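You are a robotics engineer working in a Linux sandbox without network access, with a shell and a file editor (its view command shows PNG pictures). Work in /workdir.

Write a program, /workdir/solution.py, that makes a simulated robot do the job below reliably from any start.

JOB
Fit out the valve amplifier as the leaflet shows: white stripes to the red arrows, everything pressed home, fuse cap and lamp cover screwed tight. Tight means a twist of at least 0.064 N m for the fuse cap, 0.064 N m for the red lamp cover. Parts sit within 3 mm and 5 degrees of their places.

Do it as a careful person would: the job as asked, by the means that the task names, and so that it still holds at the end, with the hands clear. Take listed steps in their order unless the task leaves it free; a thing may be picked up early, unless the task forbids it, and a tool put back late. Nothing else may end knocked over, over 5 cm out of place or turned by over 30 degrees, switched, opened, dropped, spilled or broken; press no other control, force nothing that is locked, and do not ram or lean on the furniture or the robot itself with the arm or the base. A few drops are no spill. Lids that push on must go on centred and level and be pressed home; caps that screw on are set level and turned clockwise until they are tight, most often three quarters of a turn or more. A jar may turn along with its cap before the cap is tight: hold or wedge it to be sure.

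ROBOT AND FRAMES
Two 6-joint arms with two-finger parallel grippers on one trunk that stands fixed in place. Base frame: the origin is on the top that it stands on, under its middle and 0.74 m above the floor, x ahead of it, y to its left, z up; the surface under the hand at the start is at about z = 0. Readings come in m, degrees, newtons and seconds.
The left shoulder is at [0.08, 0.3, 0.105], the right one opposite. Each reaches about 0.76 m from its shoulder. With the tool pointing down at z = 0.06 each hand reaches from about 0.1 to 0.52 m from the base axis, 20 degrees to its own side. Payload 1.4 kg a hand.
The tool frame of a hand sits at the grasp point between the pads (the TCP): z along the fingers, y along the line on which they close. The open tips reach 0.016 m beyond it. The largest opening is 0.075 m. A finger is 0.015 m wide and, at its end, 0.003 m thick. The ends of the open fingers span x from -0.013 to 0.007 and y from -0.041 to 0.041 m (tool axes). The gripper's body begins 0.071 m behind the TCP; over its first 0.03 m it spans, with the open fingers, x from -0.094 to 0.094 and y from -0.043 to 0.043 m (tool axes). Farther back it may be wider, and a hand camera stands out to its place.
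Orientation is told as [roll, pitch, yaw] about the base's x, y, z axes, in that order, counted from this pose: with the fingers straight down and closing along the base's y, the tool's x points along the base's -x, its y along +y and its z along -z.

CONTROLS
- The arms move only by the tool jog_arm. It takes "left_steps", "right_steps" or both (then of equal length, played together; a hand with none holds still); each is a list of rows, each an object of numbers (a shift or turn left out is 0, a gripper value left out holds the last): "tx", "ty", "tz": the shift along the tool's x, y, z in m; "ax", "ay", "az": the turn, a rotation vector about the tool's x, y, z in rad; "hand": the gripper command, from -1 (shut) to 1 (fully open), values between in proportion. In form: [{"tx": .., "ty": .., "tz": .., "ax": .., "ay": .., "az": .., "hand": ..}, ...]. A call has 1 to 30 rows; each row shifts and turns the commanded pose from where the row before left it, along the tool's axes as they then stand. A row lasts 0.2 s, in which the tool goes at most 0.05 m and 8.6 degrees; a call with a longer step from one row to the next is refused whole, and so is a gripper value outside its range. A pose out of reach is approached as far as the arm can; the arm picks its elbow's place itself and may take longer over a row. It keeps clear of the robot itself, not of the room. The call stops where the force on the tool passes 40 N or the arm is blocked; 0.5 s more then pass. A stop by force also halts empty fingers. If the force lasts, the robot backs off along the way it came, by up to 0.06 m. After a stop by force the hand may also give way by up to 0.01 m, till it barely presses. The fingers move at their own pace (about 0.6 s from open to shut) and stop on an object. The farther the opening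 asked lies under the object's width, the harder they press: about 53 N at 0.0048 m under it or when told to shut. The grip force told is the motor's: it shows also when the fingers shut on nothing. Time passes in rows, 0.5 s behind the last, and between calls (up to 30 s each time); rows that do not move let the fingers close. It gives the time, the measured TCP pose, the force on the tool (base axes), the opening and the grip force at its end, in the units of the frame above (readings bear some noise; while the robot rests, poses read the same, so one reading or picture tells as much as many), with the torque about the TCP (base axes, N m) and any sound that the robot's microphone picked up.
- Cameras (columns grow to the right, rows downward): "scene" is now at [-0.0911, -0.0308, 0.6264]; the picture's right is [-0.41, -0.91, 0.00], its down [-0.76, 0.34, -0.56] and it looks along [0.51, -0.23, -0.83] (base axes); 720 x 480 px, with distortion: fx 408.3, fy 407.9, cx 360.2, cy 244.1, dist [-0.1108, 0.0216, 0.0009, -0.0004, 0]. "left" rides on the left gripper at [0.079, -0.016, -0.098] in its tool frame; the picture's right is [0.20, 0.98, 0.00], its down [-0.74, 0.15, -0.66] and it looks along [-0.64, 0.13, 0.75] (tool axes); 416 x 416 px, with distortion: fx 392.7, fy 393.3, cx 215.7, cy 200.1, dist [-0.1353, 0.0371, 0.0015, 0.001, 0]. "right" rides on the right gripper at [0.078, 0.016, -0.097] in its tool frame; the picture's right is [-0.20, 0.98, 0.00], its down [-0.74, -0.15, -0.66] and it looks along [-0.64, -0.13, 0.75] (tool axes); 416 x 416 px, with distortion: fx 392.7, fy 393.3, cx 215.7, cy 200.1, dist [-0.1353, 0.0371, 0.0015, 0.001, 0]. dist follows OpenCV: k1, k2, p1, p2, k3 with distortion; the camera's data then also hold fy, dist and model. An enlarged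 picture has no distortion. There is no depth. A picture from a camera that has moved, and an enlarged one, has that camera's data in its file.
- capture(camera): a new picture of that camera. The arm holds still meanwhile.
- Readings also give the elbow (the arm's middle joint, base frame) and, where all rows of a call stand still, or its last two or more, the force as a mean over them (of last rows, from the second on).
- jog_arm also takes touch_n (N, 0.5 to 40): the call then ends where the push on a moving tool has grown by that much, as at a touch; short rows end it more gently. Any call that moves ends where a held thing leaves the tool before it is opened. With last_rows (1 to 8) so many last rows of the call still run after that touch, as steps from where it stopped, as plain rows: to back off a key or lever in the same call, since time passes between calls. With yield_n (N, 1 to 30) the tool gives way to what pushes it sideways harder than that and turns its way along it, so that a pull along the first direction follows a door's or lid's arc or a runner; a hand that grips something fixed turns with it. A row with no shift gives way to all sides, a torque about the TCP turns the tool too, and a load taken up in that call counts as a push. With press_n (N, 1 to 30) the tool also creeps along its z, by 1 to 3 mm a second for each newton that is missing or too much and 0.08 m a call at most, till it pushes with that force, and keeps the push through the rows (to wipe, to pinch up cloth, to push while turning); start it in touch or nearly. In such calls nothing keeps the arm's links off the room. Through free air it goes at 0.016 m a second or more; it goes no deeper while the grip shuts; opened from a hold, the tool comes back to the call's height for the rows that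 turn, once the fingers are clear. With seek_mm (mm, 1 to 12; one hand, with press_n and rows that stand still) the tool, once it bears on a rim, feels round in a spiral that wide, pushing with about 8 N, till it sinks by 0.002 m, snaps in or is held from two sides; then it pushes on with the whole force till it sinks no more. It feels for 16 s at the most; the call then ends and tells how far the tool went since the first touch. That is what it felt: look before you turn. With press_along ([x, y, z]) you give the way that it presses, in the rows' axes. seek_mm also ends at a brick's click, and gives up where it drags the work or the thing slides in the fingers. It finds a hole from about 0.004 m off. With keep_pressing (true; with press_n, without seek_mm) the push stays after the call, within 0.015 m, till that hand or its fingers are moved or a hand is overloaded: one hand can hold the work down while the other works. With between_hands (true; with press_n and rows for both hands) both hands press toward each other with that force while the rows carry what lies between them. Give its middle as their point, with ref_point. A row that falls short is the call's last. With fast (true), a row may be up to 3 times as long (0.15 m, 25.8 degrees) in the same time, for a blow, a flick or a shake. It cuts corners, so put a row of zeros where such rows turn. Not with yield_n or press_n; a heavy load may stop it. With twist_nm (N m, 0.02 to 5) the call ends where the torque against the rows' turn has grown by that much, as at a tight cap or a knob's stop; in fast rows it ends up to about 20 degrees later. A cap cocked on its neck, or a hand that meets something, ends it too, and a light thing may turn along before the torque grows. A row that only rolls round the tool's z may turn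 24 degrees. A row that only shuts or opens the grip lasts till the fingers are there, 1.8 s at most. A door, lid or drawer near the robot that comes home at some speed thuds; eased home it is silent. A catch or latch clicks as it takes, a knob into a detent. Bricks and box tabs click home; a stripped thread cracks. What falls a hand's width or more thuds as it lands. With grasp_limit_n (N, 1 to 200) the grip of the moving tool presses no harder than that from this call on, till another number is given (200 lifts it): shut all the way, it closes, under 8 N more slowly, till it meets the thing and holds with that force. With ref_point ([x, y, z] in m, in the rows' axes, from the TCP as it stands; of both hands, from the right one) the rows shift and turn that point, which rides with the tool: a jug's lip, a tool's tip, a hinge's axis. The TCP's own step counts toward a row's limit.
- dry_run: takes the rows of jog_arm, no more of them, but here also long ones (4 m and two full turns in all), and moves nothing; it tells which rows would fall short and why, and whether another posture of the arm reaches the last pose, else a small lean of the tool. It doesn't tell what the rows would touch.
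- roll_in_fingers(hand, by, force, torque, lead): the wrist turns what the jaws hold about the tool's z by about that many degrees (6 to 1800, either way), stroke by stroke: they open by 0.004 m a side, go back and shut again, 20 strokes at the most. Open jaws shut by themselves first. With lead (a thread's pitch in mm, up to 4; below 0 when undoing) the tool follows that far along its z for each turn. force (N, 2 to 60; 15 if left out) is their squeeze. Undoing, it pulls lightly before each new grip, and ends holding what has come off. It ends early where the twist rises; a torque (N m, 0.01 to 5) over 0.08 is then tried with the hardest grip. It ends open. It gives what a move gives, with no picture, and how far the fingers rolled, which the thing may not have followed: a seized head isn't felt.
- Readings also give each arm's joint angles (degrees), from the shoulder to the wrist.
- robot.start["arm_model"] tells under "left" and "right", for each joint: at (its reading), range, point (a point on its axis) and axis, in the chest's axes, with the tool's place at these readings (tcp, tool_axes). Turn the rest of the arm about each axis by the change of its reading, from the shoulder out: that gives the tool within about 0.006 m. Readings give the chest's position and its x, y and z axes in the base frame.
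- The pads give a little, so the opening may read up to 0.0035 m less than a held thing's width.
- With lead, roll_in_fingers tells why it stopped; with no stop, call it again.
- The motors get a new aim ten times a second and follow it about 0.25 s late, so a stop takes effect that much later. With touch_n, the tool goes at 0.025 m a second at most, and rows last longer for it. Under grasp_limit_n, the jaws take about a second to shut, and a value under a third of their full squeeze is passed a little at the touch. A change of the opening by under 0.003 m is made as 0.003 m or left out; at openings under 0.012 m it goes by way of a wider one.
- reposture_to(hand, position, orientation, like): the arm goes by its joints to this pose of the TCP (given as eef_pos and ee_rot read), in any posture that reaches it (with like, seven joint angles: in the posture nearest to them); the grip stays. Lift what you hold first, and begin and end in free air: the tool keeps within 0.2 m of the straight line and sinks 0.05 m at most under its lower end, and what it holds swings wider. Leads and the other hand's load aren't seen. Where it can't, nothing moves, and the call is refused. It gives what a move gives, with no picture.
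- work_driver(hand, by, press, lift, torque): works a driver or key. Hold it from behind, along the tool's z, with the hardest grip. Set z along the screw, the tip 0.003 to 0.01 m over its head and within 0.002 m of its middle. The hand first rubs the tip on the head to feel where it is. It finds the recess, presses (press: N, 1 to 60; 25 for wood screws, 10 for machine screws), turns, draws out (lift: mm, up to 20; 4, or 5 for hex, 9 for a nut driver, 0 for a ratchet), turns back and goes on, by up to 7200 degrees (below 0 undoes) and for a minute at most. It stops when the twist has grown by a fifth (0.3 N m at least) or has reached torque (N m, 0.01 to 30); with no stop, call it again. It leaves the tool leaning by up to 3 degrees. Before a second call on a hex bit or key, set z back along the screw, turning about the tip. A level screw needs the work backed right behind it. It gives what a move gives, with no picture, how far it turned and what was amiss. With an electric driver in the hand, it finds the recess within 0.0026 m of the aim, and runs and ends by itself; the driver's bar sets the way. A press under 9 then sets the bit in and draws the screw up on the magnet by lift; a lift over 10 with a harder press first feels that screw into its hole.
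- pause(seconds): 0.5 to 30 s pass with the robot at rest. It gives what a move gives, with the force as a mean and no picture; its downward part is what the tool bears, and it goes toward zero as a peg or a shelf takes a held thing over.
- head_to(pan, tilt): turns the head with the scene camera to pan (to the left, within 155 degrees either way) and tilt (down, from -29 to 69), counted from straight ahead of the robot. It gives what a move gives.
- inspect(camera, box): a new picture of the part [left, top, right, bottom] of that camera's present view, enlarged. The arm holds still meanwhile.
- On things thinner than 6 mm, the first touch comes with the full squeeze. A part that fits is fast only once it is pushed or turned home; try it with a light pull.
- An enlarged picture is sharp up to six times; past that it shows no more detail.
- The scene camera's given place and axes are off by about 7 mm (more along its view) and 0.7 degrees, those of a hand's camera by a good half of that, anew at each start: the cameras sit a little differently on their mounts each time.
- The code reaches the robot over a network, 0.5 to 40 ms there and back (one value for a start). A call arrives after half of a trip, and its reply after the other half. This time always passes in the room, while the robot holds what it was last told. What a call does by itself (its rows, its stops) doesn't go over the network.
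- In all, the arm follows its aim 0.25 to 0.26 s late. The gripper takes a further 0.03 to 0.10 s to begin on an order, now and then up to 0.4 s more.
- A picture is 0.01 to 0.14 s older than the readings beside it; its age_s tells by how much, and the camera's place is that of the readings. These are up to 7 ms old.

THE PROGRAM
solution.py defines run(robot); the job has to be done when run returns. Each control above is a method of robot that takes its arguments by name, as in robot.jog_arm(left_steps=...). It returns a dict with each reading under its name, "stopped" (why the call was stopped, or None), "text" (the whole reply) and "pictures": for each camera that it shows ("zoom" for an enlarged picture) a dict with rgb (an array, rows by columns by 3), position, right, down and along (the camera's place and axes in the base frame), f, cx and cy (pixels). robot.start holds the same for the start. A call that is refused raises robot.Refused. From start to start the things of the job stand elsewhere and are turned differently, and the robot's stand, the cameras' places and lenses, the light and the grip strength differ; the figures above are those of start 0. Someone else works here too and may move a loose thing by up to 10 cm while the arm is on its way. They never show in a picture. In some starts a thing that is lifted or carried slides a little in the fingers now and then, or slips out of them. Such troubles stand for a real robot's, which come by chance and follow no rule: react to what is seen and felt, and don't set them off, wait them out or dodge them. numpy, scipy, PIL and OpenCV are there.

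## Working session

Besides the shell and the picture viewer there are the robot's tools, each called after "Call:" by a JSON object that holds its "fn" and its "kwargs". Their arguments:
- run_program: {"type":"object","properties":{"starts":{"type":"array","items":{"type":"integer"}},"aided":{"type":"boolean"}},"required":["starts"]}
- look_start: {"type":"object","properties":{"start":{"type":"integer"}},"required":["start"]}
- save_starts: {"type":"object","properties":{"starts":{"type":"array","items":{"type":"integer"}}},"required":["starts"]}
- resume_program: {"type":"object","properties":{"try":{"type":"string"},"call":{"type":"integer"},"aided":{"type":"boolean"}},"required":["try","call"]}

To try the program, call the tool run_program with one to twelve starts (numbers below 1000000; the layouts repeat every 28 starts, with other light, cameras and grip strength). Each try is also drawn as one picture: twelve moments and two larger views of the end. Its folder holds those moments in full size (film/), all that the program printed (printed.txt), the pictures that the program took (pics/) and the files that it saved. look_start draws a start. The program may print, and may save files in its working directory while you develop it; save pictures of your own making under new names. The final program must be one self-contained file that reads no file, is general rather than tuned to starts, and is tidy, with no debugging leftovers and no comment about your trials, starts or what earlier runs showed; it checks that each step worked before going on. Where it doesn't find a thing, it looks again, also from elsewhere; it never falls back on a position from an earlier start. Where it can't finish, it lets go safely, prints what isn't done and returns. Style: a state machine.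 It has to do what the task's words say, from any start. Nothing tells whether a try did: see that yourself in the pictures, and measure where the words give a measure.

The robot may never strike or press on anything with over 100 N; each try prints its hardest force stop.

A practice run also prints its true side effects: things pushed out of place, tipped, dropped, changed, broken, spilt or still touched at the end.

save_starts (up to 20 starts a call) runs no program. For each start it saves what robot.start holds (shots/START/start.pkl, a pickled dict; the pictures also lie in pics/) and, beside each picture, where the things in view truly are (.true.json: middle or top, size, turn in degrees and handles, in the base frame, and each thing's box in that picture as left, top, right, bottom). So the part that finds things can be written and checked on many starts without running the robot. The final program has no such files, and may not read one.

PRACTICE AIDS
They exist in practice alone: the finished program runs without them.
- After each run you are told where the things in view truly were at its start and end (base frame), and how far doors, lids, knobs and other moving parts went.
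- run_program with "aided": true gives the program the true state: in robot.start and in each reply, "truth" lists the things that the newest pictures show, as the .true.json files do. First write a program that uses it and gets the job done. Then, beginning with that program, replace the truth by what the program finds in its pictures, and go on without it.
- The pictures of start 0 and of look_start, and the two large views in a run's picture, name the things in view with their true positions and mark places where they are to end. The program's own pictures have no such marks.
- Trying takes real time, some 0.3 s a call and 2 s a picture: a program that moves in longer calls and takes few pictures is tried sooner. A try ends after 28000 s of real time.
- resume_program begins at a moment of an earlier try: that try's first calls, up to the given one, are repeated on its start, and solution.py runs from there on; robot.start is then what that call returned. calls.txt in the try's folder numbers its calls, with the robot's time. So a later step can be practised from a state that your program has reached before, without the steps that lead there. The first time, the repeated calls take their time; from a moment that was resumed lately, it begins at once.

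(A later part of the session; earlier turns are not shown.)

```bash
cd /workdir; cat src/60_vision.py
```

```text
# ----------------------------------------------------------------------------
# Finding the parts in pictures
# ----------------------------------------------------------------------------

PALETTE = {
    "mat": [(40, 56, 79), (30, 43, 62), (58, 82, 116)],
    "dim": [(23, 31, 42), (14, 20, 28)],
    "wood": [(132, 112, 84), (85, 71, 52), (170, 146, 110)],
    "blue": [(37, 62, 115), (19, 35, 72), (55, 92, 170), (85, 118, 190)],
    "black": [(22, 22, 24), (10, 10, 11), (33, 34, 36), (30, 27, 23)],
    "brown": [(84, 54, 42), (52, 33, 25), (115, 76, 58)],
    "red": [(110, 36, 35), (62, 14, 14), (150, 55, 53), (92, 22, 22)],
    "cloth": [(114, 56, 54), (70, 33, 32)],
    "cream": [(125, 122, 112), (88, 86, 78), (185, 181, 168)],
    "metal": [(98, 100, 105), (150, 153, 160), (215, 218, 228)],
    "smoke": [(51, 56, 62), (62, 62, 64)],
    "brass": [(44, 43, 21), (95, 65, 20)],
}
BLENDS = {"grey": ("black", "smoke", "metal"), "inside": ("black", "smoke"), "dark": ("red", "black", "brown"),
          "pale": ("cream", "metal"), "steel": ("cream", "metal", "smoke"), "glass": ("dim", "wood"),
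          "ground": ("mat", "dim", "wood")}
COLOURS = list(PALETTE) + list(BLENDS)
VIEW_STEP, FACE_SAMPLES, EDGE_SAMPLES = 10 * DEG, 110, 130
LEAST_MATCH, DOUBTFUL = 0.2, 0.7


def colour_place(rgb):
    """Coordinates in which shading moves a colour little."""
    log = np.log(np.asarray(rgb, np.float32) + 8)
    return np.stack([log[..., 0] - log[..., 1], log[..., 2] - log[..., 1], 0.25 * log.mean(-1)], -1) / 0.06


@functools.cache
def colour_table():
    """For each colour of 64 steps a channel, how much it is of each named colour (0 to 255)."""
    places = colour_place(np.indices((64, 64, 64)).reshape(3, -1).T * 4 + 2)
    misses = np.array([np.min([np.sum((places - shade) ** 2, 1) for shade in colour_place(shades)], 0) for shades in PALETTE.values()])
    shares = np.exp((misses.min(0) - misses) / (2 + misses.min(0)))
    shares = dict(zip(PALETTE, shares / shares.sum(0)))
    return np.array([255 * sum(shares[name] for name in BLENDS.get(colour, [colour])) for colour in COLOURS]).astype(np.uint8)


def white_balance(picture, chassis, screens):
    """Gains that give the mat its own colour, or None where too little of it shows."""
    pixels = np.stack(np.meshgrid(*[np.linspace(4, size - 5, 30) for size in picture.size]), -1).reshape(-1, 2)
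    places = picture.on_level(pixels, 0.001)
    bare = (picture.rays(pixels)[:, 2] < 0) & on_mat(chassis, places) & ~screens.hide(picture.frame[:3, 3], places)
    colours = sample(cv2.blur(picture.rgb, (7, 7)), pixels[bare]).astype(float)
    blueness = colour_place(colours) @ (-1, 1, 0)
    colours = colours[(blueness > 5) & (blueness < 14)]
    return np.divide(PALETTE["mat"][0], np.median(colours, axis=0)) if len(colours) > 60 else None


class Sight:
    """A picture sorted by colour, with the known things that stand in its way."""

    def __init__(self, picture, gains, screens):
        self.picture, self.eye, self.screens = picture, picture.frame[:3, 3], screens
        self.rgb = cv2.GaussianBlur(picture.rgb * np.float32(gains), (0, 0), 0.7)
        steps = np.minimum(self.rgb, 255).astype(np.int32) >> 2
        self.shares = colour_table()[:, steps @ (4096, 64, 1)].reshape(-1, picture.size[0])
        self.tones = np.sqrt(self.rgb)

    def layer(self, colour):
        height = self.picture.size[1]
        return self.shares[COLOURS.index(colour) * height:][:height]

    def share(self, pixels, colours):
        """How much the pixels are of these colours, which are given by their numbers."""
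        inside = np.clip(pixels, 0, self.picture.size - 1)
        inside[..., 1] += colours * self.picture.size[1]
        return sample(self.shares, inside) / np.float32(255)

    def sees(self, points):
        return self.picture.holds(self.picture.project(points), 2) & ~self.screens.hide(self.eye, points)

    def edge_scores(self, points, outward, colours, width):
        """How clearly a colour ends at these points."""
        step = outward * max(width, 1.3 * self.picture.scale_at(points.reshape(-1, 3)[0]))
        inner, outer = self.picture.project(points - step), self.picture.project(points + step)
        contrast = np.linalg.norm(sample(self.tones, inner) - sample(self.tones, outer), axis=-1)
        inner_share = self.share(inner, colours)
        return 0.5 * (inner_share - self.share(outer, colours)) + 0.5 * np.tanh(contrast / 2.5) * (0.4 + 0.6 * inner_share)


@functools.cache
def part_view(kind, step):
    """Samples of a part as seen from its +x side, at so many steps from its axis.

    Each row holds a point, the outward way there and the colour's number; first come samples of faces, then of edges.
    """
    cell = kind.length / 200
    rings = []
    for (z0, r0, _), (z1, r1, colour) in zip(kind.look, kind.look[1:]):
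        if colour is None and z1 < z0:
            continue
        count = 2 + int(np.hypot(z1 - z0, r1 - r0) * MM / cell * 1.5)
        rings += [(z * MM, r * MM, COLOURS.index(colour) if colour else -1) for z, r in np.linspace((z0, r0), (z1, r1), count)]
    z, radius, colours = np.array(rings).T[..., None]
    around = np.linspace(0, 2 * np.pi, int(10 * kind.radius / cell))
    table = np.stack(np.broadcast_arrays(radius * np.cos(around), radius * np.sin(around), z, colours), -1).reshape(-1, 4)
    axes = axis_turn(1, step * VIEW_STEP)
    seen = table[:, :3] @ axes
    order = np.argsort(seen[:, 2] - (table[:, 3] == COLOURS.index("glass")), kind="stable")
    cells = np.round((seen[order, :2] - seen[:, :2].min(0)) / cell).astype(int) + 6
    index = np.full(cells.max(0) + 7, -1)
    index[cells[:, 0], cells[:, 1]] = order
    labels = np.where(index < 0, -2, table[index, 3])
    faces, edges = [], []
    for colour in np.unique(labels[labels >= 0]):
        patch = cv2.medianBlur((labels == colour).astype(np.uint8), 3)
        rim = (patch > cv2.erode(patch, np.ones((3, 3)))) & (labels == colour)
        rim &= cv2.dilate((labels == -1).astype(np.uint8), np.ones((5, 5))) == 0
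        slope = unit(-np.stack(np.gradient(cv2.GaussianBlur(patch.astype(np.float32), (0, 0), 2)), -1)) @ axes.T[:2]
        faces.append(np.insert(table[index[labels == colour]], [3, 3, 3], 0, axis=1))
        edges.append(np.column_stack([table[index[rim], :3] + 0.4 * cell * slope[rim], slope[rim], table[index[rim], 3]]))
    chance, faces, edges = np.random.default_rng(step), np.concatenate(faces), np.concatenate(edges)
    return np.concatenate([chance.choice(rows, count, replace=len(rows) < count)
                           for rows, count in ((faces, FACE_SAMPLES), (edges if len(edges) else faces, EDGE_SAMPLES))])


def agreement(sight, kind, feet, axes, width, alike=True):
    """How well poses of a part agree with a picture, and how much of each shows; poses that are alike share one view."""
    toward = unit(sight.eye - feet - axes * kind.length / 2)
    side = unit(np.cross(axes, toward))
    steps = np.round(np.arccos(np.clip(np.sum(toward * axes, -1), -1, 1)) / VIEW_STEP).astype(int)
    view = np.array([part_view(kind, step) for step in (steps[:1] if alike else steps)])
    turns = np.stack([np.cross(side, axes), side, axes], -2)
    points, colours = feet[:, None] + view[..., :3] @ turns, view[..., 6]
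    faces, edges = np.s_[:, :FACE_SAMPLES], np.s_[:, FACE_SAMPLES:]
    shows = sight.sees(points[:len(view)])
    face_scores = (1.5 * sight.share(sight.picture.project(points[faces]), colours[faces]) - 0.5) * shows[faces]
    edge_scores = sight.edge_scores(points[edges], view[edges][..., 3:6] @ turns, colours[edges], width) * shows[edges]
    return 0.4 * face_scores.mean(1) + 0.6 * edge_scores.mean(1), 0.4 * shows[faces].mean(1) + 0.6 * shows[edges].mean(1)


def climb(score, spread, rounds=7, count=70):
    """The offsets that score best, by drawing ever closer round the best so far; the score is also told how close."""
    chance, best, scatter = np.random.default_rng(0), np.zeros(len(spread)), np.diag(spread)
    for turn in range(rounds):
        draws = chance.normal(size=(count // 2, len(best))) @ scatter
        draws = best + np.concatenate([0 * draws[:1], draws, -draws])
        leaders = draws[np.argsort(-score(draws, 0.6 ** turn))[:count // 8]]
        best = leaders.mean(0)
        scatter = np.linalg.cholesky(0.6 * np.atleast_2d(np.cov(leaders.T)) + np.diag(np.square(spread)) * (0.45 * 0.6 ** turn) ** 2).T
    return best


def fit_part(sights, kind, poses, spread, reach, rounds=7):
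    """The best foot and axis among those that a function makes of offsets."""
    def score(offsets, closeness):
        feet, axes = poses(offsets)
        stray = 0.002 * np.sum((offsets / spread) ** 2, 1)
        return sum(agreement(sight, kind, feet, axes, reach * closeness)[0] for sight in sights) - stray

    feet, axes = poses(climb(score, spread, rounds)[None])
    return feet[0], axes[0]


def fit_resting(sights, bench, kind, foot, axis, reach):
    """Fits a part that stands or lies about there."""
    middle = foot + axis * kind.length / 2
    if abs(axis[2]) > 0.8:
        def poses(offsets):
            return foot + np.pad(offsets, ((0, 0), (0, 1))), np.tile(axis, (len(offsets), 1))
        return fit_part(sights, kind, poses, [reach, reach], reach / 2)

    def poses(offsets):
        return bench.laid(kind, middle + offsets * (1, 1, 0), heading(axis) + offsets[:, 2])
    return fit_part(sights, kind, poses, [reach, reach, 2.5 * reach / kind.length], reach / 2)


def bare_share(sight, bench, part):
    """The share of a part's outline beyond which the mat or a board shows, of that where one of them should."""
    pixels = sight.picture.project(part.corners())
    if pixels.min() < -2000:
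        return 0.0
    outline = pixels[ConvexHull(pixels).vertices]
    lengths = np.cumsum(np.linalg.norm(outline - np.roll(outline, 1, 0), axis=1))
    outline = np.column_stack([np.interp(np.arange(40) / 40 * lengths[-1], lengths, row, period=lengths[-1]) for row in outline.T])
    outline += unit(outline - pixels.mean(0)) * 0.004 / sight.picture.scale_at(part.middle)
    shows = sight.sees(bench.ground(sight, outline))
    return (np.sum(sight.share(outline, COLOURS.index("ground"))[shows]) + 2) / (np.sum(shows) + 6)


def quality_of(sight, bench, part):
    """How surely a picture shows this part: it has to match, to be mostly in view and to stand out from the ground."""
    score, shown = agreement(sight, part.kind, part.frame[None, :3, 3], part.frame[None, :3, 2], 0.0008)
    return float(score[0] / max(shown[0], 0.8) * np.clip((bare_share(sight, bench, part) - 0.2) / 0.55, 0, 1))


def spots(sight, bench, kind):
    """Pixels round which a picture has the kind's mark colour in front of open ground."""
    picture, layer = sight.picture, sight.layer(kind.mark[0]).astype(np.float32)
    level = picture.on_level(picture.size / 2, kind.radius)[0]
    size = max(3, int(0.8 * min(kind.radius, 0.011) / min(picture.scale_at(level), 0.002)) | 1)
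    patches = cv2.GaussianBlur(layer, (0, 0), size / 2.5) + cv2.GaussianBlur(layer, (0, 0), size) / 2
    rows, columns = np.nonzero((patches == cv2.dilate(patches, np.ones((2 * size + 1, 2 * size + 1)))) & (patches > 140))
    pixels = np.column_stack([columns, rows]).astype(float)
    pixels = pixels[picture.holds(pixels, 1.5 * size)]
    if not len(pixels):
        return pixels
    places = bench.ground(sight, pixels)
    ring = circle(16) @ picture.frame[:3, :3].T
    around = picture.project(places[:, None] + ring * (kind.radius + min(kind.length / 2, 0.018)))
    bare = sight.share(around, COLOURS.index("ground")).mean(1)
    return pixels[(picture.rays(pixels)[:, 2] < 0) & on_mat(bench.chassis, places) & sight.sees(places) & (bare > 0.15)]


def likelihood(kind, feet, axes):
    """A penalty for ways of resting that a part would hardly come to."""
    upright, lying = axes[..., 2] > 0.8, abs(axes[..., 2]) <= 0.8
    if kind.stripe:
        usual = lying | upright & (feet[..., 2] > 0.004)
    else:
        usual = upright if kind in (KNOB, CAP, BULB, FUSE) else lying
    return np.where(usual, 0.0, -0.12)


def explain(sight, bench, kind, pixel, solids):
    """The part that best explains a spot of its mark colour, or None."""
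    mark = kind.mark[1] * MM
    level = circle(24)
    place = sight.picture.on_level(pixel, kind.radius)[0]
    place = sight.picture.on_level(pixel, kind.radius + TRAY_TOP * (bench.off_tray(place) == 0))[0]
    slides = (-0.014, 0, 0.014) if kind in (SHIELD, CAPACITOR) else (0,)
    middles = np.concatenate([place + level * (kind.length / 2 - mark + slide) for slide in slides])
    feet, axes = bench.laid(kind, middles, np.tile(heading(level), len(slides)))
    for upright in (True, False) if kind in (SHIELD, KNOB, CAPACITOR, CAP) else (True,):
        for height in (mark - kind.length / 4, mark, mark + kind.length / 4):
            ground = bench.stood(kind, sight.picture.on_level(pixel, height)[0])[0][2]
            foot, axis = bench.stood(kind, sight.picture.on_level(pixel, ground + height)[0], upright)
            feet, axes = np.vstack([feet, foot]), np.vstack([axes, axis])
    scores, shown = agreement(sight, kind, feet, axes, 0.25 * kind.radius, alike=False)
    cores = feet[:, None] + axes[:, None] * np.array([0.35, 0.5, 0.8])[:, None] * kind.length
    scores += likelihood(kind, feet, axes)
    scores[(gaps(solids, cores, 0.4 * kind.radius, floor=False) < 0) | (shown < 0.4)] = -1
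    fits = []
    while len(fits) < 3 and scores.max() > max([0.2] + [0.6 * part.quality for part in fits]):
        best = np.argmax(scores)
        foot, axis = fit_resting([sight], bench, kind, feet[best], axes[best], 0.3 * kind.radius + 0.001)
        fits.append(Part(kind, resting_frame(foot, axis)))
        fits[-1].quality = quality_of(sight, bench, fits[-1]) + likelihood(kind, foot, axis)
        scores[axes @ axes[best] > 0.8] = -1
    return max(fits, key=lambda part: part.quality, default=None)


def overlap(first, second):
    cores = first.point(np.array([0.2, 0.5, 0.8]) * first.kind.length)
    return gaps(second.solids(), cores, 0.5 * first.kind.radius, floor=False) < 0


def find_parts(sights, bench, kinds):
    """Parts of these kinds that show and do not overlap, best first."""
    solids, found = bench.fixtures() + [solid for part in bench.parts if part.sure for solid in part.solids()], []
    for kind in kinds:
        seeds = [(sight, pixel) for sight in sights for pixel in spots(sight, bench, kind)]
        for sight, pixel in sorted(seeds, key=lambda seed: np.max(abs(seed[1] / seed[0].picture.size - 0.5))):
            sure = [solid for part in found if part.quality > part.kind.least + 0.05 for solid in part.solids()]
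            ray = np.linspace(*bench.ground(sight, pixel[None]), *sight.picture.on_level(pixel, 0.1), 30)
            if gaps(sure, ray, 0.002, floor=False) > 0:
                part = explain(sight, bench, kind, pixel, solids)
                if part and part.quality > LEAST_MATCH:
                    part.quality = min(refit(sight, bench, part, 0.1 * kind.radius + 0.0012), 2.2 * part.quality)
                    if part.quality > DOUBTFUL * kind.least:
                        found.append(part)
    kept = []
    for part in sorted(found, key=lambda part: -part.quality / part.kind.least * part.kind.length ** 0.3):
        if not any(overlap(part, other) or overlap(other, part) for other in kept):
            kept.append(part)
    return kept


def study(sight, part):
    """Learns what a picture tells of a valve's stripe or of a shield's closed end."""
    if part.kind.stripe:
        find_stripe(sight, part)
    if part.kind is SHIELD and not part.oriented:
        find_closed_end(sight, part)


def find_stripe(sight, part):
    """Turns a valve's frame to its stripe, or to where that can still be; returns whether it shows."""
    ring, step = circle(len(STRIPE_ANGLES)) @ part.frame[:3, :3].T, STRIPE_ANGLES[1]
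    points = part.point(np.linspace(*part.kind.stripe, 9) * MM)[:, None] + 0.0143 * ring
    shows = sight.sees(points)
    if part.kind is CAPACITOR:
        shows &= ~Screens([part.solids()[1].corners()]).hide(sight.eye, points)
    facing = np.where(shows.sum(0) >= 4, ring @ unit(sight.eye - points.mean((0, 1))), 0.0)
    white = sample(sight.rgb, sight.picture.project(points)).min(-1)
    ridges = np.ma.median(np.ma.array(white - np.maximum(np.roll(white, 4, 1), np.roll(white, -4, 1)), mask=~shows), 0).filled(0)
    ridges = np.where(facing > 0.25, ridges, 0.0)
    best = np.argmax(ridges)
    found = ridges[best] > 30
    if found:
        offsets = np.arange(-4, 5)
        weights = np.maximum(ridges.take(best + offsets, mode="wrap") - ridges[best] / 3, 0)
        turn, part.stripe_seen = best + offsets @ weights / weights.sum(), True
        part.no_stripe[:] = False
    else:
        bare = facing > 0.45
        part.no_stripe = bare if np.all(part.no_stripe | bare) else part.no_stripe | bare
        turn = 0
        if part.no_stripe[0]:
            apart = abs(wrap(STRIPE_ANGLES[:, None] - STRIPE_ANGLES[part.no_stripe])).min(1)
            turn, part.stripe_seen = np.argmax(apart), False
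            part.no_stripe = np.roll(part.no_stripe, -turn)
    part.frame = part.frame @ spun(turn * step)
    return found


def find_closed_end(sight, part):
    """Puts a shield the right way round if its nearer end shows: the closed one has a small hole."""
    facing = unit(sight.eye - part.middle) @ part.frame[:3, 2]
    face = part.frame @ pose(place=(0, 0, SHIELD.length * (facing > 0)))
    if abs(facing) < 0.35 or not sight.sees(apply(face, 0.011 * circle(8) + 0.001 * np.sign(facing) * UP)).all():
        return
    centres = level_grid((-0.008, 0.008), (-0.008, 0.008), 0.0, 0.0007).reshape(-1, 1, 3)
    rings = [sample(sight.tones, sight.picture.project(apply(face, centres + radius * circle(20)))) for radius in (0.0038, 0.0061, 0.0087, 0.011)]
    inner, rim, outer = np.linalg.norm(np.diff(rings, axis=0), axis=-1)
    hole = np.percentile(rim - np.maximum(inner, outer), 35, axis=1).max()
    if not 0.2 < hole < 0.5:
        if (hole > 0.3) != (facing > 0):
            part.move_to(part.point(SHIELD.length), -part.frame[:3, 2])
        part.oriented = True


def rack_holes(sight, rack, reach):
    """Where the holes of the rack that show were expected, and where they are."""
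    grey, drawing = sight.rgb[..., 0], pattern(0.0145, 0.0006, 1, [(0, 0, 0.0105, 0)])
    expected, found = [], []
    for hole in np.insert(RACK_HOLES, 2, RACK_TOP, axis=1):
        rim = apply(rack, hole + 0.012 * circle(8) + 0.002 * UP)
        if sight.sees(rim).sum() >= 7 and unit(sight.eye - rim[0])[2] > 0.3:
            pixel = find_pattern(sight.picture, grey, rack, hole, drawing, 0.0006, reach, 0.8)
            if pixel is not None:
                expected.append(apply(rack, hole))
                found.append(sight.picture.on_level(pixel, RACK_TOP)[0])
    return np.reshape(expected, (-1, 3)), np.reshape(found, (-1, 3))


def fit_rack(sight, rack, reach):
    """The rack's pose from its holes, and how many of them show; it is turned only by four or more."""
    expected, found = rack_holes(sight, rack, reach)
    if not len(found):
        return rack, 0
    before, after = expected - expected.mean(0), found - found.mean(0)
    turn = np.arctan2(np.cross(before, after)[:, 2].sum(), np.sum(before * after)) if len(found) >= 4 else 0.0
    return pose(axis_turn(2, turn), found.mean(0)) @ shifted(rack, -expected.mean(0)), len(found)


def find_fuse(sights, bench):
    """The fuse where it stands in one of the tray's stands, or None."""
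    found = []
    for foot, sight in itertools.product(apply(bench.tray, np.insert(FUSE_STANDS, 2, TRAY_TOP, axis=1)), sights):
        if sight.sees(foot + 0.025 * UP):
            fuse = Part(FUSE, pose(place=foot))
            fuse.quality = refit(sight, bench, fuse)
            found.append(fuse)
    return max((fuse for fuse in found if fuse.quality > DOUBTFUL * FUSE.least), key=lambda fuse: fuse.quality, default=None)


def fit_outline(sights, frame, corners_for, colour):
    """Shifts and turns a flat-standing thing until its outline, which depends on the eye, meets the pictures."""
    shares = np.linspace(0.06, 0.94, 24)[:, None, None]

    def score(offsets, closeness):
        frames = frame @ pose(axis_turn(2, offsets[:, 2]), offsets * (1, 1, 0))
        total = 0
        for sight in sights:
            starts, ends, outward = corners_for(apply(inverse(frame), sight.eye))
            points = apply(frames, (starts + shares * (ends - starts)).reshape(-1, 3))
            shows = sight.sees(points[0])
            if shows.any():
                ways = np.tile(outward, (len(shares), 1))[shows] @ frame[:3, :3].T
                total = total + sight.edge_scores(points[:, shows], ways, COLOURS.index(colour), 0.02 * closeness).sum(1)
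        return total - 0.01 * np.sum(offsets ** 2, 1)

    return frame @ flat_pose(*climb(score, [0.018, 0.018, 3 * DEG], 9))


def board_outline(half, top):
    def corners_for(eye):
        outward = np.array([(1, 0, 0), (0, 1, 0), (-1, 0, 0), (0, -1, 0)])
        middles, sideways = outward * (*half, 0), np.cross(UP, outward) * (*half, 0)
        middles[:, 2] = np.where(np.sum((eye - middles) * outward, 1) > 0, 0, top)
        return middles - sideways, middles + sideways, outward
    return corners_for


def leaflet_outline(eye):
    rise = axis_turn(1, LEAFLET_LEAN)[:, 2]
    left, right = np.array([0, LEAFLET_HALF, 0]), np.array([0, -LEAFLET_HALF, 0])
    top = rise * LEAFLET_HEIGHT
    return (np.array([left, right, left, left + top]), np.array([left + top, right + top, right, right + top]),
            np.array([(0, 1, 0), (0, -1, 0), -rise, rise]))
```

```bash
cd /workdir; cat dev/wrap.py dev/w_sub.py dev/rec.py build.sh; wc -l runs/020_start0/log.txt
```

```text
"""Dev harness: logs states, saves annotated pictures and a record of looks."""
import sys,time,pickle,warnings,traceback,os; sys.path.insert(0,'/workdir/dev'); warnings.simplefilter('ignore')
import sol
from sol import *
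np.set_printoptions(precision=1,suppress=True,linewidth=220)
_f=open('log.txt','w'); _t=time.time(); J=[None]; TR=[[]]; TC=[None]; N=[0]
def L(*a): print('%4.0f'%(J[0].rig.reply['clock'] if J[0] else 0),*a,file=_f,flush=True)
def extra(r): return ' | '.join(l for l in r['text'].split('\n') if not l.startswith(('left_','right_','chest','head','clock','left joints','right joints','truth')))
def around(obj,name,after=None,before=None):
    f=getattr(obj,name)
    def g(*a,**k):
        s=before(*a,**k) if before else None
        r=f(*a,**k)
        if after: after(r,s,*a,**k)
        return r
    setattr(obj,name,g)
def ch(p): return apply(inverse(J[0].bench.chassis),p)*1000
def truth_of(part):
    if TC[0] is None or J[0].bench is None: return None
    G=J[0].bench.chassis@inverse(TC[0]); T=[(apply(G,t['centre']),t) for t in TR[0] if t['name']==part.kind.name and 'centre' in t]
    if not T: return None
    c,t=min(T,key=lambda e:np.linalg.norm(e[0]-part.middle)); return c,wrap(t.get('yaw',0)*DEG+heading(G[:3,0])),t.get('tilt')
def vs(part):
    t=truth_of(part)
    return '' if t is None else 'err %s tyaw %.0f/%.0f ttilt %s'%((part.middle-t[0])*1000,t[1]/DEG,heading(part.frame[:3,0 if part.stands else 2])/DEG,t[2])
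def line(im,p,pts,col,closed=False):
    px=p.project(pts)
    if px.min()>-3000: cv2.polylines(im,[np.round((px*2+.5)*16).astype(np.int32)],closed,col,1,cv2.LINE_AA,4)
def outline(im,p,kind,frame,col):
    for h in (0,kind.length) if not kind.stripe else (.002,.014,.033,kind.length):
        line(im,p,apply(frame,kind.radius_at(h)*circle(24)+h*UP),col,True)
    if kind.stripe: line(im,p,apply(frame,[(.0143,0,.012),(.0143,0,.016)]),(0,0,255))
def shot(tag,sight,part,**k):
    N[0]+=1; p=sight.picture; im=cv2.resize(p.rgb[...,::-1].copy(),None,fx=2,fy=2,interpolation=cv2.INTER_CUBIC)
    outline(im,p,part.kind,part.frame,(0,255,0)); cv2.putText(im,'%d %s %s'%(N[0],tag,part.kind.name),(5,22),0,.7,(0,255,255),2)
    os.makedirs('m',exist_ok=True); cv2.imwrite('m/%03d.jpg'%N[0],im); rig=J[0].rig; B=J[0].bench
    d=dict(p.__dict__); d['rgb']=cv2.imencode('.png',p.rgb)[1]
    pickle.dump(dict(tag=tag,pic=d,kind=part.kind.name,frame=part.frame,truth=truth_of(part),gains=J[0].eyes.gains[p.camera],joints={s:rig.joints(s) for s in SIDES},width={s:rig.width(s) for s in SIDES},
      chassis=B.chassis,rack=B.rack,tray=B.tray,leaflet=B.leaflet,parts=[(q.kind.name,q.frame,q.quality,q.fitted) for q in B.parts if q is not part],**k),open('m/%03d.pkl'%N[0],'wb'))
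    return '#%d'%N[0]
def harness(robot,steps=None,kinds=None):
    job=Job(robot); J[0]=job; rig=job.rig
    if steps:
        for s in job.seats: s.done=s.step not in steps or bool(kinds and s.kind not in kinds)
    def jogged(side,joints,*a,**k): Q['jog']=np.reshape(joints,(-1,6))
    around(rig,'jog',before=jogged)
    def called(r,s,control,**k):
        if 'truth' in r and control in('capture','inspect'):
            TR[0]=r['truth']
            for t in r['truth']:
                if t['name']=='amplifier chassis': TC[0]=flat_pose(*t['centre'][:2],(t['yaw']+90)*DEG)@pose(place=(-.0045,.002,0))
        if r.get('stopped') or 'heard' in r['text'] or 'out of reach' in r['text']: L('   !',control,extra(r)[:300])
        if 'out of reach' in r['text'] and control=='jog_arm': L('     rows',np.round(Q['jog'][::3]/DEG).astype(int).tolist())
    around(rig,'call',called)
    for st in State:
        if st is State.DONE: continue
        def make(st,f):
            def g():
                t=time.process_time()
                try: r=f()
                except Trouble as e: L('TROUBLE in',st.value,':',e); raise
                B=job.bench; x=''
                if st in(State.SURVEY,State.SEARCH): x=str([(k.name,int(B.missing(k))) for k in KINDS if B.missing(k)])+' unseen %d'%len(job.eyes.unseen)
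                if st is State.CHOOSE and r is State.APPROACH: x='=== %s at %s stands %d may_seat %d cost %.1f %s'%(job.part.kind.name,ch(job.part.middle),job.part.stands,job.may_seat,job.pick.cost,job.pick.side)
                if st is State.CARRY: x='-> %s %s'%('SEAT' if isinstance(job.place,Seat) else 'hole' if job.place.hole else 'stand' if job.frame[2,2]>.8 else 'lay',ch(job.frame[:3,3]))+' toolz %s'%(rig.tool(job.arms.side)[:3,2]*100)
                L(st.value,'cpu %.1f'%(time.process_time()-t),x); return r
            return g
        setattr(job,st.value,make(st,getattr(job,st.value)))
    def refitted(r,s,sight,bench,part,*a):
        if sight.picture.camera!='scene' and job.plan and part is job.part: L('   check',shot('check',sight,part,prior=s),'q %.2f'%r,'moved',(part.frame[:3,3]-s[:3,3])*1000,'stripe',int(part.stripe_seen),'or',int(part.oriented),vs(part))
    around(sol,'refit',refitted,lambda sight,bench,part,*a:part.frame.copy())
    Q={}
    around(sol,'fit_held',lambda r,s,*a:Q.update(held=r)); around(sol,'find_stripe',lambda r,s,*a:Q.update(stripe=r))
    around(Eyes,'register',lambda r,s,*a:Q.update(reg=r))
    around(Eyes,'give_up',lambda r,s,e,part:L('   GIVE UP',part.kind.name,ch(part.middle)))
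    around(rig.calibration,'take_in_level',lambda r,s,p,point,level:L('   level %.1f'%((point[2]-level)*1000),'->',(apply(r,point)-point)*1000))
    def looked(r,s,eyes,target=None,level=None):
        part=eyes.arms.held; d=step_between(s,eyes.arms.grip)
        L('   inhand',shot('hand',r,part,prior=rig.tool(eyes.arms.side)@s,level=level),'q %.2f'%Q['held'],'reg',Q['reg'],'stripe',int(Q.get('stripe',0)),'d',d[:3]*1000,d[3:]/DEG,'foot',ch(part.frame[:3,3]),vs(part))
    around(Eyes,'look_in_hand',looked,lambda eyes,*a,**k:eyes.arms.grip.copy())
    around(Eyes,'find_holder',lambda r,s,eyes,sight,kind,place:L('   holder',ch(r),'d',(r-place)*1000))
    def racked(r,s,sight,rack,reach):
        if sight.picture.camera!='scene': L('   rack n',r[1],'d',(r[0][:2,3]-rack[:2,3])*1000,'%.1f'%(heading((inverse(rack)@r[0])[:3,0])/DEG))
    around(sol,'fit_rack',racked)
    around(Descent,'sink',lambda r,s,d,depth,*a:L('   sink %.1f from'%(depth*1000),s,'miss',d.miss()*1000,'at',ch(apply(rig.tool(d.side),d.point)),'F',rig.force(d.side)),lambda d,*a:d.miss()*1000)
    around(rig,'push',lambda r,s,side,point,force:L('   push',force,'foot',ch(apply(rig.tool(side),point)),'F',rig.force(side)))
    around(Hands,'take',lambda r,s,h,part,pick:L('   take w %.1f'%(h.width*1000),'miss',step_between(pick.tool,rig.tool(pick.side))[:3]*1000,'F',rig.force(pick.side),'g',rig.reply[pick.side+'_grasp_force']))
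    def confirmed(r,s,eyes,part): L('   CONFIRM',shot('confirm',eyes.sight(rig.lenses[eyes.arms.side],[part]),part),part.kind.name,'q %.2f'%r[1],'d',(r[0][:3,3]-part.frame[:3,3])*1000,'tilt %.1f'%(np.arccos(r[0][2,2])/DEG),vs(part))
    around(Eyes,'confirm',confirmed)
    return job
def go(job):
    try: job.run()
    except Exception: L(traceback.format_exc()); print('CRASH')
    L('END real %.0f cpu %.0f'%(time.time()-_t,time.process_time()))
import sys; sys.path.insert(0,'/workdir/dev')
from wrap import *
def probe(robot):
    rig=Rig(robot); rng=np.random.default_rng(1); out=[]; side='right'
    rig.call('jog_arm',right_steps=[{'tz':-.04}]*3)
    T=tool_pose(side,np.array([0,10,90,70,90,0])*DEG); rig.call('reposture_to',hand=side,position=list(T[:3,3]),orientation=list(Rotation.from_matrix(T[:3,:3]@TOOL_DOWN).as_euler('xyz',degrees=True)))
    now=read_tool(rig.reply,side); t0=time.time()
    while len(out)<900 and time.time()-t0<500:
        q=rng.uniform([-110,-50,70,20,30,-115],[110,50,172,87,150,115])*DEG; c,r=arm_spheres(side,q,hand_spheres(side,.075)); T=tool_pose(side,q)
        g=min(own_arm_gaps(side,q)[0]-.02,gaps(trunk_solids(),c,r,False)[0])
        if not(0<g<.055) or gaps([],c,r)[0]<0 or wrist_room(q)<0 or T[2,2]>-.4: continue
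        q0=np.r_[np.clip(q[0],-1.2,.9),np.array([10,90,70])*DEG,q[4:]]
        P=np.array([now]+[tool_pose(side,q0*(1-f)+q*f) for f in (0,.4,.7,.9,1)])
        try: txt=robot.dry_run(right_steps=[dict(zip(ROW_KEYS,map(float,s))) for s in step_between(P[:-1],P[1:])])['text']
        except robot.Refused as e: txt='REF '+str(e)
        out.append((q,txt))
    pickle.dump(out,open('probe.pkl','wb'))
def run(robot):
    sol.MOST_SETBACKS=8; n=int(os.getcwd().split('start')[-1])
    if n==1: return probe(robot)
    go(harness(robot,steps={0:(2,),2:(2,3),8:(6,7),24:(8,6)}[n]))
from data import *
KIND={k.name:k for k in KINDS+[FUSE_POST,LAMP_POST]}
def recs(pattern,tags=None,kinds=None):
    out=[]
    for f in sorted(glob.glob('/workdir/runs/'+pattern+'/m/*.pkl')):
        d=pickle.load(open(f,'rb'))
        if (tags and d['tag'] not in tags) or (kinds and not any(k in d['kind'] for k in kinds)): continue
        d['p']=thaw(d['pic']); d['name']=f.split('/')[3].replace('start','')+'#'+f[-7:-4]; out.append(d)
    return out
def bench_for(d):
    B=Bench(d['chassis']); B.rack,B.tray,B.leaflet=d['rack'],d['tray'],d['leaflet']; B.parts=[Part(KIND[n],f,quality=q,fitted=x) for n,f,q,x in d['parts']]; return B
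def sight_for(d,B=None):
    B=B or bench_for(d); return Sight(d['p'],d['gains'],Screens(bodies_for(d,B,d['p'].camera)+[s.corners() for p in B.parts if p.sure for s in p.solids()]))
def unroll(p,frame,zr,half,res=.00008):
    """picture resampled on the plane through the axis that faces the camera"""
    F=along_axis(frame[:3,2],frame[:3,3],p.frame[:3,3]-frame[:3,3])
    z,y=np.meshgrid(np.arange(*zr,res),np.arange(-half,half,res))
    return np.ascontiguousarray(sample(p.rgb,p.project(apply(F,np.stack([0*y,y,z],-1))))[...,::-1])
def overlay(d,kind,frame,s,size=460,text=''):
    p=d['p']; loc,_=CONTOURS[kind].edges(apply(inverse(frame),p.frame[:3,3]),max(kind.radius/MM/14,.4)); P=apply(frame,loc); ok=s.sees(P); px=p.project(P[ok] if ok.any() else P)
    c=(px.min(0)+px.max(0))/2; k=size/(np.ptp(px,axis=0).max()*1.15+10); M=np.array([[k,0,size/2-k*c[0]],[0,k,size/2-k*c[1]]])
    im=cv2.warpAffine(p.rgb[...,::-1].copy(),M,(size,size),flags=cv2.INTER_CUBIC); im=(255*(im/255)**.75).astype(np.uint8)
    for x in (px-c)*k+size/2: cv2.circle(im,tuple(np.round(x*16).astype(int)),12,(0,255,0),-1,cv2.LINE_AA,4)
    cv2.putText(im,d['name']+' '+text,(3,14),0,.45,(0,255,255)); return im
def shape_of(d):
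    k=KIND[d['kind']]; return FUSE_IN_STAND if k is FUSE and abs(d['frame'][2,3]-TRAY_TOP)<.003 and d['tag']!='hand' else k
#!/bin/bash
# build.sh            -> pure solution.py ;  build.sh dev/xxx.py -> dev wrapper as solution.py
cd /workdir; cat src/*.py > dev/sol.py
if [ -n "$1" ]; then cp $1 solution.py; else cp dev/sol.py solution.py; fi
258 runs/020_start0/log.txt
```

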